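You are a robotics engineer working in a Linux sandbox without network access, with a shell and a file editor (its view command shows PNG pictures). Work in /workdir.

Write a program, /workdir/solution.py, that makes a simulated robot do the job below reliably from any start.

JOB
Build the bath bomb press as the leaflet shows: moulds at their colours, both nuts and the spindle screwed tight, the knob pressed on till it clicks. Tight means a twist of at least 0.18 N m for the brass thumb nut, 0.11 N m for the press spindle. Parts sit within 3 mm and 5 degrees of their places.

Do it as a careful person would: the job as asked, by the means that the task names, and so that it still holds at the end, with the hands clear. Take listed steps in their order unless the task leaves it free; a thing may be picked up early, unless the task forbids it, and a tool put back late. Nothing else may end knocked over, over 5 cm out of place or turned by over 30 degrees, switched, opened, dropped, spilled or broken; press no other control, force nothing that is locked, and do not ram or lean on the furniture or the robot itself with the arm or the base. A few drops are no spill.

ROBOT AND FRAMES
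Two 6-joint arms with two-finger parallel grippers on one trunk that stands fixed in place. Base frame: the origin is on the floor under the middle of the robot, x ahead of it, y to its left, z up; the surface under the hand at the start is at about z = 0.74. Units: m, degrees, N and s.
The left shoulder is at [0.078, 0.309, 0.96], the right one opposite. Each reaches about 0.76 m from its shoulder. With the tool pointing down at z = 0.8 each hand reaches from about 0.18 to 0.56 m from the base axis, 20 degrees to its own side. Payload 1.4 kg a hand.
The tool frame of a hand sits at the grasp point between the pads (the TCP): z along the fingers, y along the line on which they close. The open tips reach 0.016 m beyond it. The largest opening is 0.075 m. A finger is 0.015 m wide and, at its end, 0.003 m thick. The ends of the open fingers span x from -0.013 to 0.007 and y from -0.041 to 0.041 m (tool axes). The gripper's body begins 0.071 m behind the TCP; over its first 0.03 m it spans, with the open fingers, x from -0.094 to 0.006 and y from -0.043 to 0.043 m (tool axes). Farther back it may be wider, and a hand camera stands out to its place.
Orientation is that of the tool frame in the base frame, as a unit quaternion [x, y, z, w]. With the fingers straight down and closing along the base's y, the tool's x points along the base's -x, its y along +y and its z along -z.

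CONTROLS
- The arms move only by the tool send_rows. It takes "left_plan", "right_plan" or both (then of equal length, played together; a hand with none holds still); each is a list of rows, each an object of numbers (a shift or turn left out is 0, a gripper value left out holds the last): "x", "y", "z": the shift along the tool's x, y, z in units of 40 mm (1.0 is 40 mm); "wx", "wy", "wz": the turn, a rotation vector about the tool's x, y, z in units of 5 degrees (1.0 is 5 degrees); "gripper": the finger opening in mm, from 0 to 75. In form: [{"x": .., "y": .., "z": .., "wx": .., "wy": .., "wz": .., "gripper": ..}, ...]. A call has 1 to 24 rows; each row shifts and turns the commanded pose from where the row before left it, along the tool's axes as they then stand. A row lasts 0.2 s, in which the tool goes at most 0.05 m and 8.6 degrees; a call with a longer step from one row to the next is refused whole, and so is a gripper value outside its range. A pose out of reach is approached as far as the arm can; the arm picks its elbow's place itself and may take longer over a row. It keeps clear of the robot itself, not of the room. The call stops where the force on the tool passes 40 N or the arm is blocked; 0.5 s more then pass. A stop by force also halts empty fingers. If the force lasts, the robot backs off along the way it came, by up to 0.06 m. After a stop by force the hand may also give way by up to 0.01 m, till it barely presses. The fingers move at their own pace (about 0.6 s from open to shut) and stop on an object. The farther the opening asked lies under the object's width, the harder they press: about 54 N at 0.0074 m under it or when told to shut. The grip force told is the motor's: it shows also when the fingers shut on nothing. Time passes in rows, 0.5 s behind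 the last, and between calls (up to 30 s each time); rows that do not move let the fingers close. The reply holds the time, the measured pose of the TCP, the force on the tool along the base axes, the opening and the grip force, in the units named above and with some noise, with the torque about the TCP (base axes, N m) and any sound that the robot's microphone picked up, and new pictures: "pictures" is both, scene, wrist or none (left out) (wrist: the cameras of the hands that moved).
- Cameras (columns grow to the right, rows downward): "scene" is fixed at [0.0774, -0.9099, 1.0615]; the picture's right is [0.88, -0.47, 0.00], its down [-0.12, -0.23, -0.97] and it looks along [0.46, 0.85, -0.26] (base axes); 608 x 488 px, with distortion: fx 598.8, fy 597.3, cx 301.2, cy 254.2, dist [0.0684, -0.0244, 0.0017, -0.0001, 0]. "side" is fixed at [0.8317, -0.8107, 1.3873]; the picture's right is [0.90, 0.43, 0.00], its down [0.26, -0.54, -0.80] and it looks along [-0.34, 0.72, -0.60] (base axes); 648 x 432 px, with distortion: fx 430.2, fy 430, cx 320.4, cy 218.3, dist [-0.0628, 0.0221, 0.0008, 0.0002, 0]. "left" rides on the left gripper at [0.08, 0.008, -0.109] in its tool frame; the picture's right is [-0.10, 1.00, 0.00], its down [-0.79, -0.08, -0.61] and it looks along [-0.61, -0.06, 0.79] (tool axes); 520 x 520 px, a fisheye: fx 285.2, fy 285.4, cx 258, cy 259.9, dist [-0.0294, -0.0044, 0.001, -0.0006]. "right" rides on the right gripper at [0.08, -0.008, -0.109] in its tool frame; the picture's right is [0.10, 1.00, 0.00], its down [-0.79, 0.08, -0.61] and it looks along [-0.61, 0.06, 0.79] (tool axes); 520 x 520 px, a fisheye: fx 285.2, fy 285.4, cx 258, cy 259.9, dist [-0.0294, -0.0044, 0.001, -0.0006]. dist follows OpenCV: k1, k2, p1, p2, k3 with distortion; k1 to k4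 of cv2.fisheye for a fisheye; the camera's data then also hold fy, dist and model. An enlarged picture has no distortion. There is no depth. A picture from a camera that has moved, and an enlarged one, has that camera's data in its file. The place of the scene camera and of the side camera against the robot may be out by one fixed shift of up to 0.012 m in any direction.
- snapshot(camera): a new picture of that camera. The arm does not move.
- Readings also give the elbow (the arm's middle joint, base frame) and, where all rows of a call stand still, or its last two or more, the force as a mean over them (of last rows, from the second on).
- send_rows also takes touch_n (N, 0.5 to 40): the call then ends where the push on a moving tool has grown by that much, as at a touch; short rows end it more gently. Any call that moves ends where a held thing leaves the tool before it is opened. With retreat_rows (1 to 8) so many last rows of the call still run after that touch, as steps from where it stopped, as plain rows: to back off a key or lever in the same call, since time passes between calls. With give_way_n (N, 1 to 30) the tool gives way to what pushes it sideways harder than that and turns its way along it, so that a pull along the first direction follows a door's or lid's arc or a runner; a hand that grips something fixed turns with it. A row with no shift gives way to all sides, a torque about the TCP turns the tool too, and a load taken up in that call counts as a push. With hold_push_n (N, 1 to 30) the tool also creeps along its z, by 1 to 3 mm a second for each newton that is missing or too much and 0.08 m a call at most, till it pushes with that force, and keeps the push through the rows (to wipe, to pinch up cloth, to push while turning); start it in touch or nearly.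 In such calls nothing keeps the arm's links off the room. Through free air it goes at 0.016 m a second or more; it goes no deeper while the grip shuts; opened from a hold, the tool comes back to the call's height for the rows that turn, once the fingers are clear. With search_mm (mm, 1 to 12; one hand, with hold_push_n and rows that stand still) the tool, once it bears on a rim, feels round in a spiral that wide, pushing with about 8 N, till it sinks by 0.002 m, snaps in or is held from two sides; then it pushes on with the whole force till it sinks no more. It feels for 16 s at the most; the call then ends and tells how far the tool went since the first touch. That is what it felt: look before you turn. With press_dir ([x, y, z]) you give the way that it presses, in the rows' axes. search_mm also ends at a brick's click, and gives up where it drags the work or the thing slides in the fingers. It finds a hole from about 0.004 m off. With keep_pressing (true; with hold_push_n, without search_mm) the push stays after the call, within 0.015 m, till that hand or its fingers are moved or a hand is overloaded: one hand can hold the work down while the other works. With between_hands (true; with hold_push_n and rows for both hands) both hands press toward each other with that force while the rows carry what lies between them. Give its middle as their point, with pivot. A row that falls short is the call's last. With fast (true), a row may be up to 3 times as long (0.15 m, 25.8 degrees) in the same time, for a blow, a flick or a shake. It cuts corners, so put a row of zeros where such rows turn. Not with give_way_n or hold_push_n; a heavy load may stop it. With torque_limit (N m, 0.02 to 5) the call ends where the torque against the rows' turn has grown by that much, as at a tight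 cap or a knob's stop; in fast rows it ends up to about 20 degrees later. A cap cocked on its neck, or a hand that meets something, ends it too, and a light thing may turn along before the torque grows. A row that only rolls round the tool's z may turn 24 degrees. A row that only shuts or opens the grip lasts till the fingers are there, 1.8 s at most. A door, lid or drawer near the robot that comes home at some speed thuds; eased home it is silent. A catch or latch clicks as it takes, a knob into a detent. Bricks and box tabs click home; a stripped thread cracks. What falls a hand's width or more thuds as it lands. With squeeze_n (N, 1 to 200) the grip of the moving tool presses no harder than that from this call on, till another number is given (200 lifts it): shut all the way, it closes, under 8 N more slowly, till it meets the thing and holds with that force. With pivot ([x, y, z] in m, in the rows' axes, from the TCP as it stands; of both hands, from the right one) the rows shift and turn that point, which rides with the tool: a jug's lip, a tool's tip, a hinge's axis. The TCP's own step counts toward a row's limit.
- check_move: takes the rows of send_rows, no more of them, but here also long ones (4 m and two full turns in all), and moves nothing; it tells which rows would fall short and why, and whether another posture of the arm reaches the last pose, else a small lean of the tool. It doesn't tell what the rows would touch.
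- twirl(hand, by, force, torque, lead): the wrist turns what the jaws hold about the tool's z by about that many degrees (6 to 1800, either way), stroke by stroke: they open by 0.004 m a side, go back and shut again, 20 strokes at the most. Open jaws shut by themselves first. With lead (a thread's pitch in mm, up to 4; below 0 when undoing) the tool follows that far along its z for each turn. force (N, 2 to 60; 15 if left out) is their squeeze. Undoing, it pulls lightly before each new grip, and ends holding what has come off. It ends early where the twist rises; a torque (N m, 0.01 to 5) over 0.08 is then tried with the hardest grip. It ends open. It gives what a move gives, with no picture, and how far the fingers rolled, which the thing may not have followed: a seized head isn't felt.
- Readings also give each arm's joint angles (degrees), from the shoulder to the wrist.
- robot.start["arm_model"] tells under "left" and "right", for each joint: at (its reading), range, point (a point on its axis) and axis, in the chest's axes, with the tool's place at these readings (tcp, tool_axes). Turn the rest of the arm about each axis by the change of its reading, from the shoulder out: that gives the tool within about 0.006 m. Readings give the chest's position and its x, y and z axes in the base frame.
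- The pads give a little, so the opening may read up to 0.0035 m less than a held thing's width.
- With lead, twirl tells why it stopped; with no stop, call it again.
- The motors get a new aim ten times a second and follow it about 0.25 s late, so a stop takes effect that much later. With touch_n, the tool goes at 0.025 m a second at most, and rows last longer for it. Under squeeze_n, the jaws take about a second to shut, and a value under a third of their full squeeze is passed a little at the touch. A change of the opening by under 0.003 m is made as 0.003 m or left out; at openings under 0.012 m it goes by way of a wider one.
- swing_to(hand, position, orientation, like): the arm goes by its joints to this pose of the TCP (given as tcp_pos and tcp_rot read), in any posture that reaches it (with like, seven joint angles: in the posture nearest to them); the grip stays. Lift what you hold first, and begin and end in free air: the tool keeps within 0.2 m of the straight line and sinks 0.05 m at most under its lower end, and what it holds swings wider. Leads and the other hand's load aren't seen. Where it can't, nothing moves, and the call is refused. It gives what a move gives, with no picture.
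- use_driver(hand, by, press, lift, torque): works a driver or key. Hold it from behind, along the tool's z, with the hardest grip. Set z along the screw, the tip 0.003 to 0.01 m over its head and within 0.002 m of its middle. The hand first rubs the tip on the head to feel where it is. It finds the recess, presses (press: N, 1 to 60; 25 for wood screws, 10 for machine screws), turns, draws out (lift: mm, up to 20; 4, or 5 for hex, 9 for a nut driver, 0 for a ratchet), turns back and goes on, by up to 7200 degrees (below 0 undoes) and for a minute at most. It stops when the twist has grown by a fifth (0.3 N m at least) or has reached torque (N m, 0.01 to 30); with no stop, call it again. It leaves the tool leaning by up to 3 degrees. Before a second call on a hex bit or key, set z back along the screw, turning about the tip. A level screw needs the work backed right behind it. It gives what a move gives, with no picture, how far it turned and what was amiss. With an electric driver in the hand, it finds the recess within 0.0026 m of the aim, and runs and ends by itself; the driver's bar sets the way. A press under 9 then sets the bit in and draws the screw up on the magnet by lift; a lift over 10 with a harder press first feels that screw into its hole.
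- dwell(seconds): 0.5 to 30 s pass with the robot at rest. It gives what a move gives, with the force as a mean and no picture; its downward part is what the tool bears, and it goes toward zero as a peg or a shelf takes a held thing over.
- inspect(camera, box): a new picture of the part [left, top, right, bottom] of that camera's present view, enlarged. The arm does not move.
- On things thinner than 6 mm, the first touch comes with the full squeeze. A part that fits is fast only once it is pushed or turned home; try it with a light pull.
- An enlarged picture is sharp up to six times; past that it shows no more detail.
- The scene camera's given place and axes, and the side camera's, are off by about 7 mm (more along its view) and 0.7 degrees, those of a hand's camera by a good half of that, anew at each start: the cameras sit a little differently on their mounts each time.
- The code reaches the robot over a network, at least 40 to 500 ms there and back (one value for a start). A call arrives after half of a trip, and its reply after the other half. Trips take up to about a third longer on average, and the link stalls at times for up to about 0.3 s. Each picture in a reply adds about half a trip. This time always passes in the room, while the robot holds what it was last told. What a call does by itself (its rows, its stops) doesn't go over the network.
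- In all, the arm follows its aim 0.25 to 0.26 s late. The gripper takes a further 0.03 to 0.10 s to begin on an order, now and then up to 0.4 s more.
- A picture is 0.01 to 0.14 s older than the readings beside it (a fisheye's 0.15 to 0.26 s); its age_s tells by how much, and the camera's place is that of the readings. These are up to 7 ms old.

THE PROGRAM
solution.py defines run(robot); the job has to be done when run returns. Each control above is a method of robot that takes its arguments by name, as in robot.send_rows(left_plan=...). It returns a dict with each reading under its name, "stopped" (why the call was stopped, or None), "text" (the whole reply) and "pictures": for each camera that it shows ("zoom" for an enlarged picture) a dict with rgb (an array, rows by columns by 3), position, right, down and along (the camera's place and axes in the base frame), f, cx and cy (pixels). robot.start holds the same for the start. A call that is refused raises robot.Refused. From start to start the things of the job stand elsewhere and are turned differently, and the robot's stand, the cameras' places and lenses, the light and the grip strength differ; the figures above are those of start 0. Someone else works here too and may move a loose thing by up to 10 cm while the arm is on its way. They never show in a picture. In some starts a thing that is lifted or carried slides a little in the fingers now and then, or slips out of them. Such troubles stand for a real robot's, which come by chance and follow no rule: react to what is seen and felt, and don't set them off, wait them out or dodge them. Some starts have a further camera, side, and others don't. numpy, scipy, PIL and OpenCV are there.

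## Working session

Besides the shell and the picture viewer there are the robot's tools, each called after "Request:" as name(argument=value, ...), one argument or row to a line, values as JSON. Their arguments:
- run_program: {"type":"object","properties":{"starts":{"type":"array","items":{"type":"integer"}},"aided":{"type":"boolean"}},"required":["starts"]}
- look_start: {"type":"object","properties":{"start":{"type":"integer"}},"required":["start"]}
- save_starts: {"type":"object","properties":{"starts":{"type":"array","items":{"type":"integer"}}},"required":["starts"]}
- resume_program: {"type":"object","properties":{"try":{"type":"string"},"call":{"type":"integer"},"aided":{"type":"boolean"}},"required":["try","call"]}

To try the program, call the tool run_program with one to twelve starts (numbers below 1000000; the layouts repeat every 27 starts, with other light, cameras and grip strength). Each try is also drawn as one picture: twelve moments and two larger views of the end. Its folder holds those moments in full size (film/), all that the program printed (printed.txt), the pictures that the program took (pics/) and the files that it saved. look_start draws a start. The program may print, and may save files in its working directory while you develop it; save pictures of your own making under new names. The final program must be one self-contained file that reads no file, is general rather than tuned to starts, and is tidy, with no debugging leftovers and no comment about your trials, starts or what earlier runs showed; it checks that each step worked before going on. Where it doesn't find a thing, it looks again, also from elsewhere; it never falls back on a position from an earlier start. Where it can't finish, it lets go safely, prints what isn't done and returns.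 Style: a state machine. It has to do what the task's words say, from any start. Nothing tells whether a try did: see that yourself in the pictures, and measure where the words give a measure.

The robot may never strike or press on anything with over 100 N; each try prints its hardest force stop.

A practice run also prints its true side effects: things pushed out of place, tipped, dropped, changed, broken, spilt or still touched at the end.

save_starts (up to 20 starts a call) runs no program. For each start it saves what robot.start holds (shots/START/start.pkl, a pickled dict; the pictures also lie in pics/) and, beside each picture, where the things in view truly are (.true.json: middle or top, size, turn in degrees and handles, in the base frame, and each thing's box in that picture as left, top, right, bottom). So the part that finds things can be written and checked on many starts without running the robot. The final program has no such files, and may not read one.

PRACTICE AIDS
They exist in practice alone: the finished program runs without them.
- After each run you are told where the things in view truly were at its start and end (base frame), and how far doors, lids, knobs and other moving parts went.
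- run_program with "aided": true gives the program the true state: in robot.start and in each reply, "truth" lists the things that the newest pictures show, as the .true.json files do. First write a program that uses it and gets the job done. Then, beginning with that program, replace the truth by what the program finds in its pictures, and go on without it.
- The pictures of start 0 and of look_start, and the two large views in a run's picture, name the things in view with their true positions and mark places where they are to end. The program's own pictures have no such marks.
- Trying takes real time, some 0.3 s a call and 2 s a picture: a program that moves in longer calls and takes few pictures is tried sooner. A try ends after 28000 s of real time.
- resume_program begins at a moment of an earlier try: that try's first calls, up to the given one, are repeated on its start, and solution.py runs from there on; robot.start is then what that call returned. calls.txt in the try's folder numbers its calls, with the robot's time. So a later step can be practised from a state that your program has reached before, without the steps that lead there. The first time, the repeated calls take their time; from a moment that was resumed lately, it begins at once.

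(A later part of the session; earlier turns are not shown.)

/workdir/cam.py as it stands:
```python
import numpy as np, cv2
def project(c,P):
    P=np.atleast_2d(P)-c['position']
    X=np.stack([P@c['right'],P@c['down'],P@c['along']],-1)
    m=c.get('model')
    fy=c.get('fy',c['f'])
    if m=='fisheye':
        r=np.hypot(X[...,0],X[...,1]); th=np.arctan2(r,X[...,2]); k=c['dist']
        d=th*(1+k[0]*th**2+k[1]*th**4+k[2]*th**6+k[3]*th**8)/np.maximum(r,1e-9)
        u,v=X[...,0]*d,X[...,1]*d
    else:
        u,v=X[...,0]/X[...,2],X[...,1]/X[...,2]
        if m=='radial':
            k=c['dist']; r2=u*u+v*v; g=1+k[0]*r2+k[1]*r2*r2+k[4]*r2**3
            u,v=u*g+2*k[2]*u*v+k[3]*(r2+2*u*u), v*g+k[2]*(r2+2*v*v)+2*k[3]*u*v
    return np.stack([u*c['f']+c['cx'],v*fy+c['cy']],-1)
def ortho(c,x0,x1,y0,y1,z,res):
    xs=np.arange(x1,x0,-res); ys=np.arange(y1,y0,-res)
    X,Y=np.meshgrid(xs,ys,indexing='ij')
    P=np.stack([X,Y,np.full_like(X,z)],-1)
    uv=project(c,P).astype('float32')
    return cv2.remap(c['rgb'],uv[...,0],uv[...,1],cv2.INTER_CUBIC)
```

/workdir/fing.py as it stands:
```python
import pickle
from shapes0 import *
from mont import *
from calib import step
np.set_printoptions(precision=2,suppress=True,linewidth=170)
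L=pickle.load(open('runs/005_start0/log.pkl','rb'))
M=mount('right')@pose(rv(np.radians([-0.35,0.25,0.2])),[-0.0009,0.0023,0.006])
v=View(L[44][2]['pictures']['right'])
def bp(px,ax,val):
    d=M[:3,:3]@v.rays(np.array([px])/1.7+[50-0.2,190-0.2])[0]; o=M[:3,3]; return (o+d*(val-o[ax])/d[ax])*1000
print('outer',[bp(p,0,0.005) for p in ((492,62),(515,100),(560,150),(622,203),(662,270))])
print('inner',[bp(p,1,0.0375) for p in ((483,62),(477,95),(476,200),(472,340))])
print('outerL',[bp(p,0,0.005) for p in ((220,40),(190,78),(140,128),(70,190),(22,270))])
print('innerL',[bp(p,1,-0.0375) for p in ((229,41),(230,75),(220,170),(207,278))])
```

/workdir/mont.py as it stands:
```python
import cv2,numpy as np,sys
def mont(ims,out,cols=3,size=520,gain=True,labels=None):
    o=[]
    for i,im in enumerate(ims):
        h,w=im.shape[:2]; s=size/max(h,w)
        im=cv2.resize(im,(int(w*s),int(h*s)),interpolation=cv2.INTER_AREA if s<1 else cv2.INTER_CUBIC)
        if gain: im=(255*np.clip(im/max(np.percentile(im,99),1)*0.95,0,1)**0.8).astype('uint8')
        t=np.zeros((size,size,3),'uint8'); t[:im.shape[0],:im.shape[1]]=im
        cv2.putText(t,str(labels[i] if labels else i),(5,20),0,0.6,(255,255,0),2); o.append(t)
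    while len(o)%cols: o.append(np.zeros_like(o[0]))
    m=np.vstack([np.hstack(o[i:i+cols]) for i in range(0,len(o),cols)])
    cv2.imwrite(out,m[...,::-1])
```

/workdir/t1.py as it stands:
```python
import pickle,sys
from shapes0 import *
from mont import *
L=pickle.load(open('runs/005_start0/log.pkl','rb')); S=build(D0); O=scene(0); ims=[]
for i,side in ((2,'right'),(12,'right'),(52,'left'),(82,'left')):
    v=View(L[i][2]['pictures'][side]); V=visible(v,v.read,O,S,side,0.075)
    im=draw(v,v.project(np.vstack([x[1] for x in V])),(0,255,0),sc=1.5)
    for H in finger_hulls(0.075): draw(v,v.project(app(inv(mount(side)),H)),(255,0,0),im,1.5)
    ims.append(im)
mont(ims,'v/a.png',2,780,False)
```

View /workdir/v/a.png

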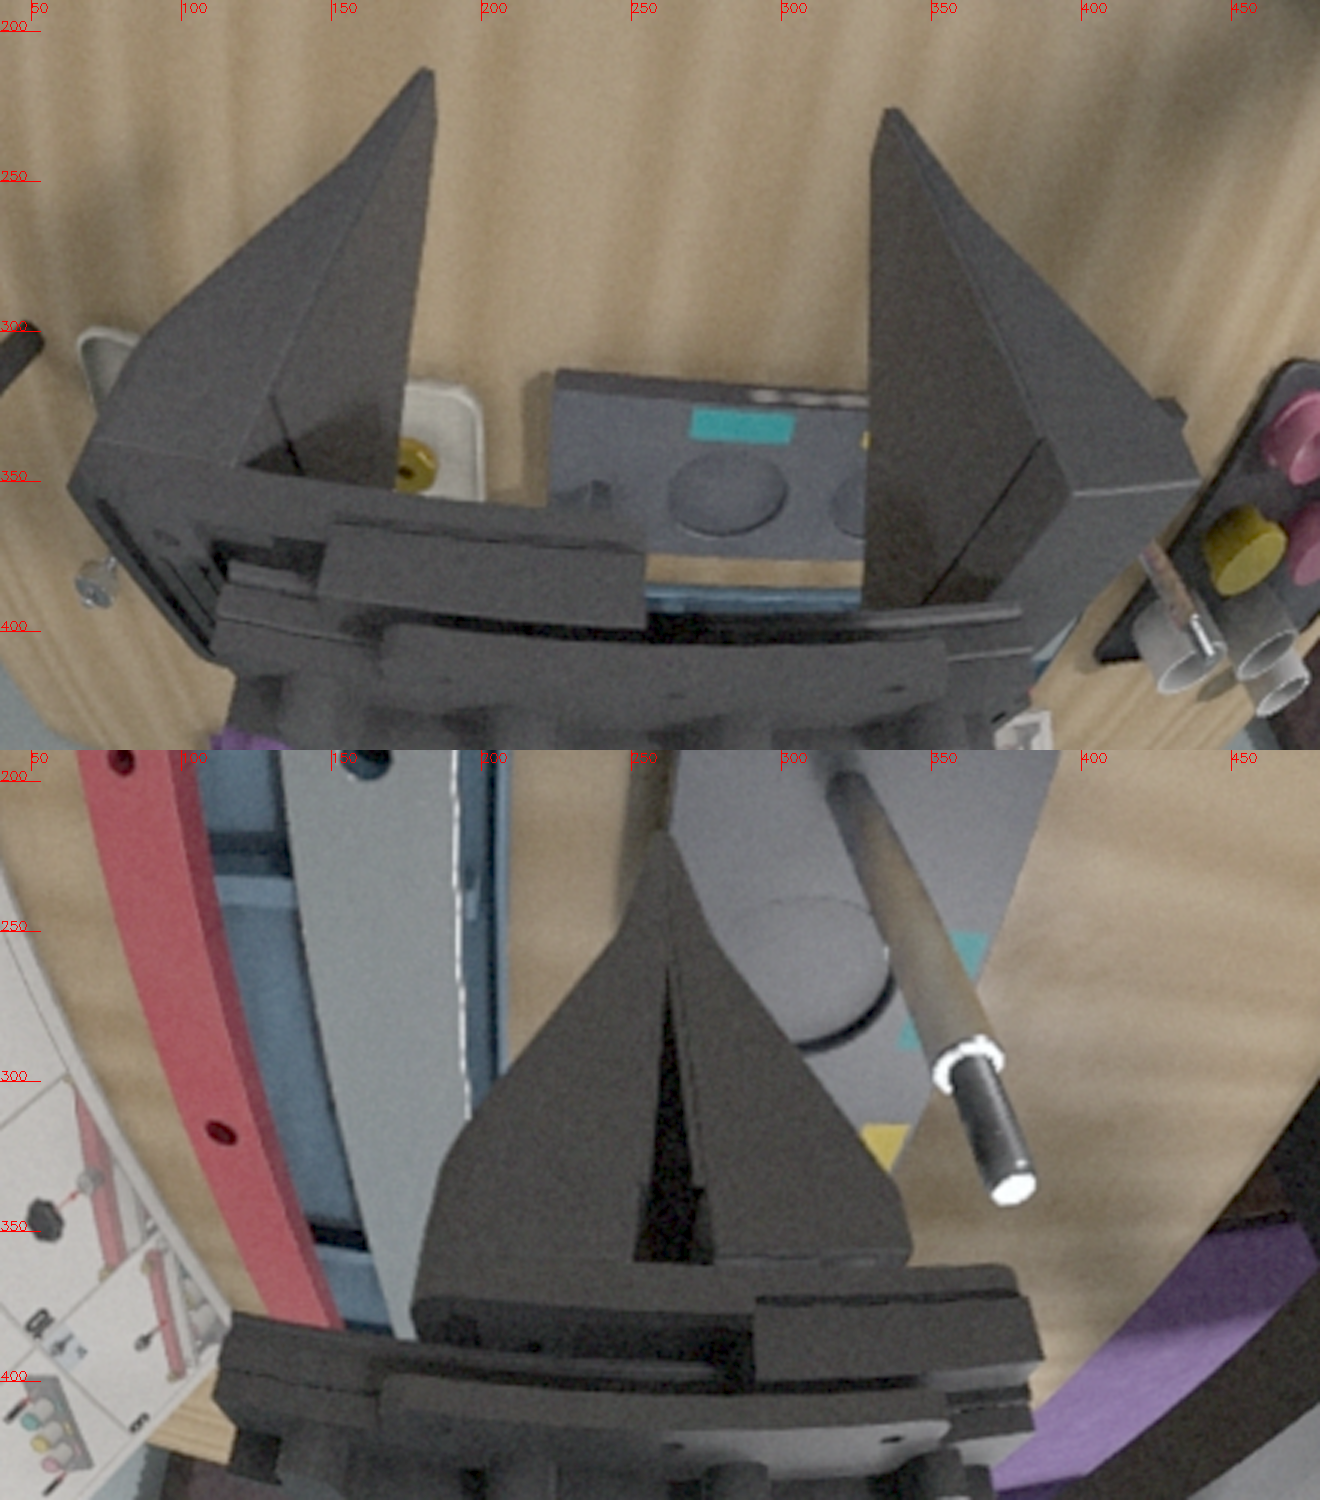

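```bash
cd /workdir; mkdir -p src old; mv armfit*.py e[1-5].py t1.py fing.py c0.txt c13.txt cam.py old/; cat > src/p0_head.py <<'E'
"""Builds the bath bomb press with two arms, guided by the hand cameras.

One Kalman filter holds the errors of both arms and the poses of all things; it is fed by
fitting the things' outlines to the pictures. A state machine takes the leaflet's steps in
order, checks each one and repeats what has failed. Lengths are metres, angles radians.
"""
import itertools
from dataclasses import dataclass, field

import cv2
import numpy as np
from scipy.spatial import ConvexHull
from scipy.spatial.transform import Rotation

MM = 0.001
DEG = np.pi / 180
X, Y, Z = np.eye(3)
E
cat > src/p1_geo.py <<'E'


# ---------------------------------------------------------------- poses

def norm(v):
    return np.sqrt(np.square(v).sum(-1))


def unit(v):
    return v / np.maximum(norm(v), 1e-12)[..., None]


def skew(v):
    return np.array([[0, -v[2], v[1]], [v[2], 0, -v[0]], [-v[1], v[0], 0]])


def turn(vector):
    angle, k = norm(vector) + 1e-12, skew(vector)
    return np.eye(3) + np.sin(angle) / angle * k + (1 - np.cos(angle)) / angle ** 2 * k @ k


def pose(rotation=np.eye(3), position=(0, 0, 0)):
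    result = np.eye(4)
    result[:3, :3], result[:3, 3] = rotation, position
    return result


def shift(vector):
    return pose(position=vector)


def inverse(t):
    return pose(t[:3, :3].T, -t[:3, :3].T @ t[:3, 3])


def carry(t, points):
    return points @ t[:3, :3].T + t[:3, 3]


def from_twist(twist):
    return pose(turn(twist[3:]), twist[:3])


def to_twist(t):
    return np.concatenate([t[:3, 3], Rotation.from_matrix(t[:3, :3]).as_rotvec()])


def adjoint(t):
    result = np.zeros((6, 6))
    result[:3, :3] = result[3:, 3:] = t[:3, :3]
    result[:3, 3:] = skew(t[:3, 3]) @ t[:3, :3]
    return result


def spread(millimetres, degrees):
    """Standard deviations of a twist."""
    return np.concatenate([np.ones(3) * millimetres * MM, np.ones(3) * degrees * DEG])


def wrap(angle, period=2 * np.pi):
    return (angle + period / 2) % period - period / 2


def bearing(vector):
    return np.arctan2(vector[1], vector[0])


def aimed(heading, tilt=0.0, lean=0.0):
    """Tool axes, fingers down: the camera looks along heading, tilt swings the tips that way."""
    return turn(heading * Z) @ turn(lean * X) @ turn(-tilt * Y) @ np.diag([-1.0, 1.0, -1.0])
E
cat > src/p3_arm.py <<'E'


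# ---------------------------------------------------------------- arms

JOINTS = [0, 1, 3, 4, 5, 6]
LINK_MASS = np.array([0, 1.4, 1.0, 0.45, 0.4, 0.7])
FLEX = np.array([0, 0.04, 0.2, 0.4, 1.5, 0]) * DEG
SHAKE = np.array([1, -1, 1, -1, 1, 1]) * DEG


class Arm:
    """One arm: its joints as read and as commanded, and where its tool truly is.

    errors holds joint offsets, link flex per N m, drift with posture, and the stand's twist.
    """

    def __init__(self, start, side):
        model, chest = start['arm_model'][side], np.array(start['chest position'])
        self.side = side
        self.rest = np.radians(model['at'])[JOINTS]
        self.limits = np.radians(model['range'])[JOINTS]
        self.points = np.array(model['point'])[JOINTS] + chest
        self.axes = unit(np.array(model['axis'])[JOINTS])
        self.skews = np.array([skew(axis) for axis in self.axes])
        self.rest_tool = pose(Rotation.from_matrix(np.transpose(model['tool_axes'])).as_matrix(),
                              np.array(model['tcp']) + chest)
        self.errors = np.concatenate([np.zeros(6), FLEX, np.zeros(12)])
        self.held = None
        self.read(start)
        self.aim = self.seen_from = self.q

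    def read(self, reply):
        self.reading = pose(Rotation.from_quat(reply[self.side + '_tcp_rot']).as_matrix(),
                            reply[self.side + '_tcp_pos'])
        self.q = self.joints_for(self.reading, np.radians(reply[self.side + '_joint angles'])[JOINTS],
                                 margin=-0.2)[0]
        self.opening = reply[self.side + '_grip_width']

    def chain(self, q):
        """The tool's pose and each joint's axis and place at these angles."""
        angle = (q - self.rest)[:, None, None]
        links = np.tile(np.eye(4), (6, 1, 1))
        links[:, :3, :3] += np.sin(angle) * self.skews + (1 - np.cos(angle)) * self.skews @ self.skews
        links[:, :3, 3] = self.points - np.einsum('jab,jb->ja', links[:, :3, :3], self.points)
        for j in range(1, 6):
            links[j] = links[j - 1] @ links[j]
        axes = np.einsum('jab,jb->ja', links[:, :3, :3], self.axes)
        points = np.einsum('jab,jb->ja', links[:, :3, :3], self.points) + links[:, :3, 3]
        return links[5] @ self.rest_tool, axes, points

    def weight_torques(self, q):
        tool, axes, points = self.chain(q)
        middles = np.vstack([(points[:4] + points[1:5]) / 2, points[5], carry(tool, np.array([-0.04, 0, -0.1]))])
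        load = self.held.shape.mass if self.held else 0.0
        mass = np.cumsum(LINK_MASS[::-1])[::-1] + load
        moment = np.cumsum((LINK_MASS[:, None] * middles)[::-1], 0)[::-1] + load * tool[:3, 3]
        lever = moment - mass[:, None] * points
        return 9.81 * (axes[:, 1] * lever[:, 0] - axes[:, 0] * lever[:, 1])

    def bend(self, q):
        return self.errors[:6] + self.errors[6:12] * self.weight_torques(q) + self.errors[12:18]

    def pose(self, q=None):
        q = self.q if q is None else q
        return from_twist(self.errors[18:]) @ self.chain(q + self.bend(q))[0]

    def jacobian(self, size):
        _, axes, points = self.chain(self.q + self.bend(self.q))
        screws = adjoint(from_twist(self.errors[18:])) @ np.hstack([np.cross(points, axes), axes]).T
        result = np.zeros((6, size))
        result[:, self.block] = np.hstack([screws, screws * self.weight_torques(self.q), screws, np.eye(6)])
        return result

    def nudge(self, step):
        self.errors += step

    def joints_for(self, target, q, margin=3 * DEG):
        """Joint angles that put the unbent arm's tool at target, and how far they miss it."""
        for _ in range(30):
            tool, axes, points = self.chain(q)
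            miss = np.concatenate([target[:3, 3] - tool[:3, 3], 0.2 * to_twist(target @ inverse(tool))[3:]])
            if norm(miss) < 2e-5:
                break
            slope = np.hstack([np.cross(axes, tool[:3, 3] - points), 0.2 * axes]).T
            step = slope.T @ np.linalg.solve(slope @ slope.T + (1e-6 + 0.02 * miss @ miss) * np.eye(6), miss)
            q = np.clip(q + step * min(1, 0.5 / abs(step).max()), self.limits[:, 0] + margin, self.limits[:, 1] - margin)
        return q, norm(miss)

    def solve(self, target, q=None):
        """Readings at which the tool is truly at target; None if that is out of easy reach."""
        q = self.rest if q is None else q
        bent, miss = self.joints_for(inverse(from_twist(self.errors[18:])) @ target, q)
        if miss > 0.1 * MM:
            return None
        q = bent - self.bend(bent - self.errors[:6])
        inside = (q > self.limits[:, 0] + 2 * DEG) & (q < self.limits[:, 1] - 2 * DEG)
        return q if inside.all() and q[2] > 30 * DEG else None

    def rows(self, path):
        """Rows that lead the command through these joint angles, one row each."""
        rows, before = [], self.chain(self.aim)[0]
        for self.aim in path:
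            after = self.chain(self.aim)[0]
            step = to_twist(inverse(before) @ after) / spread(40, 5)
            rows.append(dict(zip(('x', 'y', 'z', 'wx', 'wy', 'wz'), step.tolist())))
            before = after
        return rows

    def row_count(self, path, pace):
        """The rows needed for each leg of a path at so many metres a row."""
        tools = [self.chain(q)[0] for q in path]
        steps = np.array([to_twist(inverse(a) @ b) for a, b in zip(tools, tools[1:])])
        return np.maximum(norm(steps[:, :3]), 0.27 * norm(steps[:, 3:])) / pace
E
cat > src/dev.py <<'E'


import pickle, os, time
np.set_printoptions(precision=2, suppress=True, linewidth=170)
LOG = []
class Rec:
    def __init__(s, robot):
        s.r = robot; s.start = robot.start; s.Refused = robot.Refused; s.f = open('log.pkl', 'wb'); s.put(('start', {}, robot.start))
    def put(s, x): pickle.dump(x, s.f); s.f.flush()
    def __getattr__(s, n):
        def f(**k):
            r = getattr(s.r, n)(**k); s.put((n, k, r)); return r
        return f
E
cat > e6.py <<'E'
def run(robot):
    rob=Rec(robot); A={s:Arm(robot.start,s) for s in ('left','right')}
    def go(**goals):
        paths={}
        for s,(p,h,t) in goals.items():
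            q=A[s].solve(pose(aimed(h*DEG,t*DEG),p),A[s].aim)
            if q is None: print('no',s,p); q=A[s].aim
            paths[s]=np.linspace(A[s].aim,q,8)
        n=int(max(A[s].row_count(p,0.028).sum() for s,p in paths.items()))+2
        rows={s+'_plan':A[s].rows([p[0]+(p[-1]-p[0])*(1-np.cos(np.pi*(i+1)/n))/2 for i in range(n)])+[{},{}] for s,p in paths.items()}
        for i in range(0,n+2,24):
            r=rob.send_rows(**{k:v[i:i+24] for k,v in rows.items()},**({'pictures':'wrist'} if i+24>=n+2 else {}))
        if r['stopped']: print(r['stopped'])
    go(right=([0.42,-0.13,0.95],10,15))
    go(right=([0.48,-0.10,0.94],20,30))
    go(right=([0.44,-0.22,0.94],60,5),left=([0.36,0.22,0.96],-40,15))
    go(right=([0.50,-0.38,0.93],0,25),left=([0.42,0.02,0.95],-15,20))
    go(right=([0.50,-0.54,0.93],-5,25),left=([0.44,0.08,0.94],-75,8))
    go(right=([0.49,-0.46,0.93],-50,12),left=([0.52,0.17,0.93],0,25))
    go(left=([0.52,0.34,0.93],0,25))
    go(left=([0.50,0.31,0.93],45,15))
E
cat src/p0_head.py src/p1_geo.py src/p3_arm.py src/dev.py e6.py > solution.py; python3 - <<'E'
import pickle
exec(open('/workdir/solution.py').read())
st=pickle.load(open('shots/0/start.pkl','rb'))
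a=Arm(st,'right'); print(np.degrees(a.limits).T, np.degrees(a.q), a.weight_torques(a.q)); print(st['arm_model']['right'])
for s,p,h,t in (('right',[0.42,-0.13,0.95],10,15),('right',[0.48,-0.10,0.94],20,30),('right',[0.44,-0.22,0.94],60,5),('left',[0.36,0.22,0.96],-40,15),('right',[0.50,-0.38,0.93],0,25),('left',[0.42,0.02,0.95],-15,20),('right',[0.50,-0.54,0.93],-5,25),('left',[0.44,0.08,0.94],-75,8),('right',[0.49,-0.46,0.93],-50,12),('left',[0.52,0.17,0.93],0,25),('left',[0.52,0.34,0.93],0,25),('left',[0.50,0.31,0.93],45,15)):
    a=Arm(st,s); t0=time.time(); q=a.solve(pose(aimed(h*DEG,t*DEG),p)); print(s,p,None if q is None else np.degrees(q),round(time.time()-t0,4))
E
```

```text
[[-148.  -88.    2.  -88.    2. -118.]
 [ 173.  118.  175.   88.  178.  118.]] [13.65 10.11 88.56 81.28 89.77 13.66] [ 0.    6.59  5.12  0.06  0.01 -0.  ]
{'at': [13.65, 10.15, 0.0, 88.58, 81.27, 89.81, 13.7], 'range': [[-148.0, 173.0], [-88.0, 118.0], [0.0, 0.0], [2.0, 175.0], [-88.0, 88.0], [2.0, 178.0], [-118.0, 118.0]], 'point': [[0.06, -0.3, -0.0409], [0.0794, -0.2953, 0.0], [0.0794, -0.2953, 0.0], [0.1246, -0.2843, 0.2599], [0.3688, -0.225, 0.282], [0.4072, -0.2157, 0.208], [0.3688, -0.2249, 0.1727]], 'axis': [[0.0, 0.0, 1.0], [-0.236, 0.9718, 0.0], [0.0, 0.0, 0.0], [-0.236, 0.9718, 0.0], [-0.236, 0.9718, 0.0], [-0.9718, -0.236, 0.0001], [-0.0009, 0.0031, -1.0]], 'slides': [False, False, False, False, False, False, False], 'tcp': [0.3247, -0.2245, 0.0417], 'tool_axes': [[-1.0, 0.0008, 0.0009], [0.0008, 1.0, 0.0031], [-0.0009, 0.0031, -1.0]]}
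right [0.42, -0.13, 0.95] [25.31 23.51 80.5  59.85 93.96 14.82] 0.0007
right [0.48, -0.1, 0.94] [26.06 24.9  83.76 39.59 93.06  5.26] 0.0007
right [0.44, -0.22, 0.94] [ 14.96  29.52  74.02  71.43  86.43 -44.93] 0.0008
left [0.36, 0.22, 0.96] [ 14.89   4.3  102.44  58.11  83.62 -24.36] 0.0008
right [0.5, -0.38, 0.93] [-11.05  25.68  83.47  44.45  85.29 -10.03] 0.0008
left [0.42, 0.02, 0.95] [38.67 33.26 66.23 60.32 97.99 22.38] 0.0011
right [0.5, -0.54, 0.93] [-30.09  40.33  60.08  54.84  79.54 -22.99] 0.001
left [0.44, 0.08, 0.94] [ 31.9   41.18  54.88  76.5   84.49 -42.83] 0.0011
right [0.49, -0.46, 0.93] [-20.92  42.93  54.09  70.78  95.86  28.55] 0.001
left [0.52, 0.17, 0.93] [16.85 33.32 71.69 49.09 97.12 15.34] 0.001
left [0.52, 0.34, 0.93] [-5.32 28.87 78.73 45.67 87.73 -4.83] 0.0008
left [0.5, 0.31, 0.93] [ -1.24  35.1   67.17  65.14 100.44  42.76] 0.0011
```

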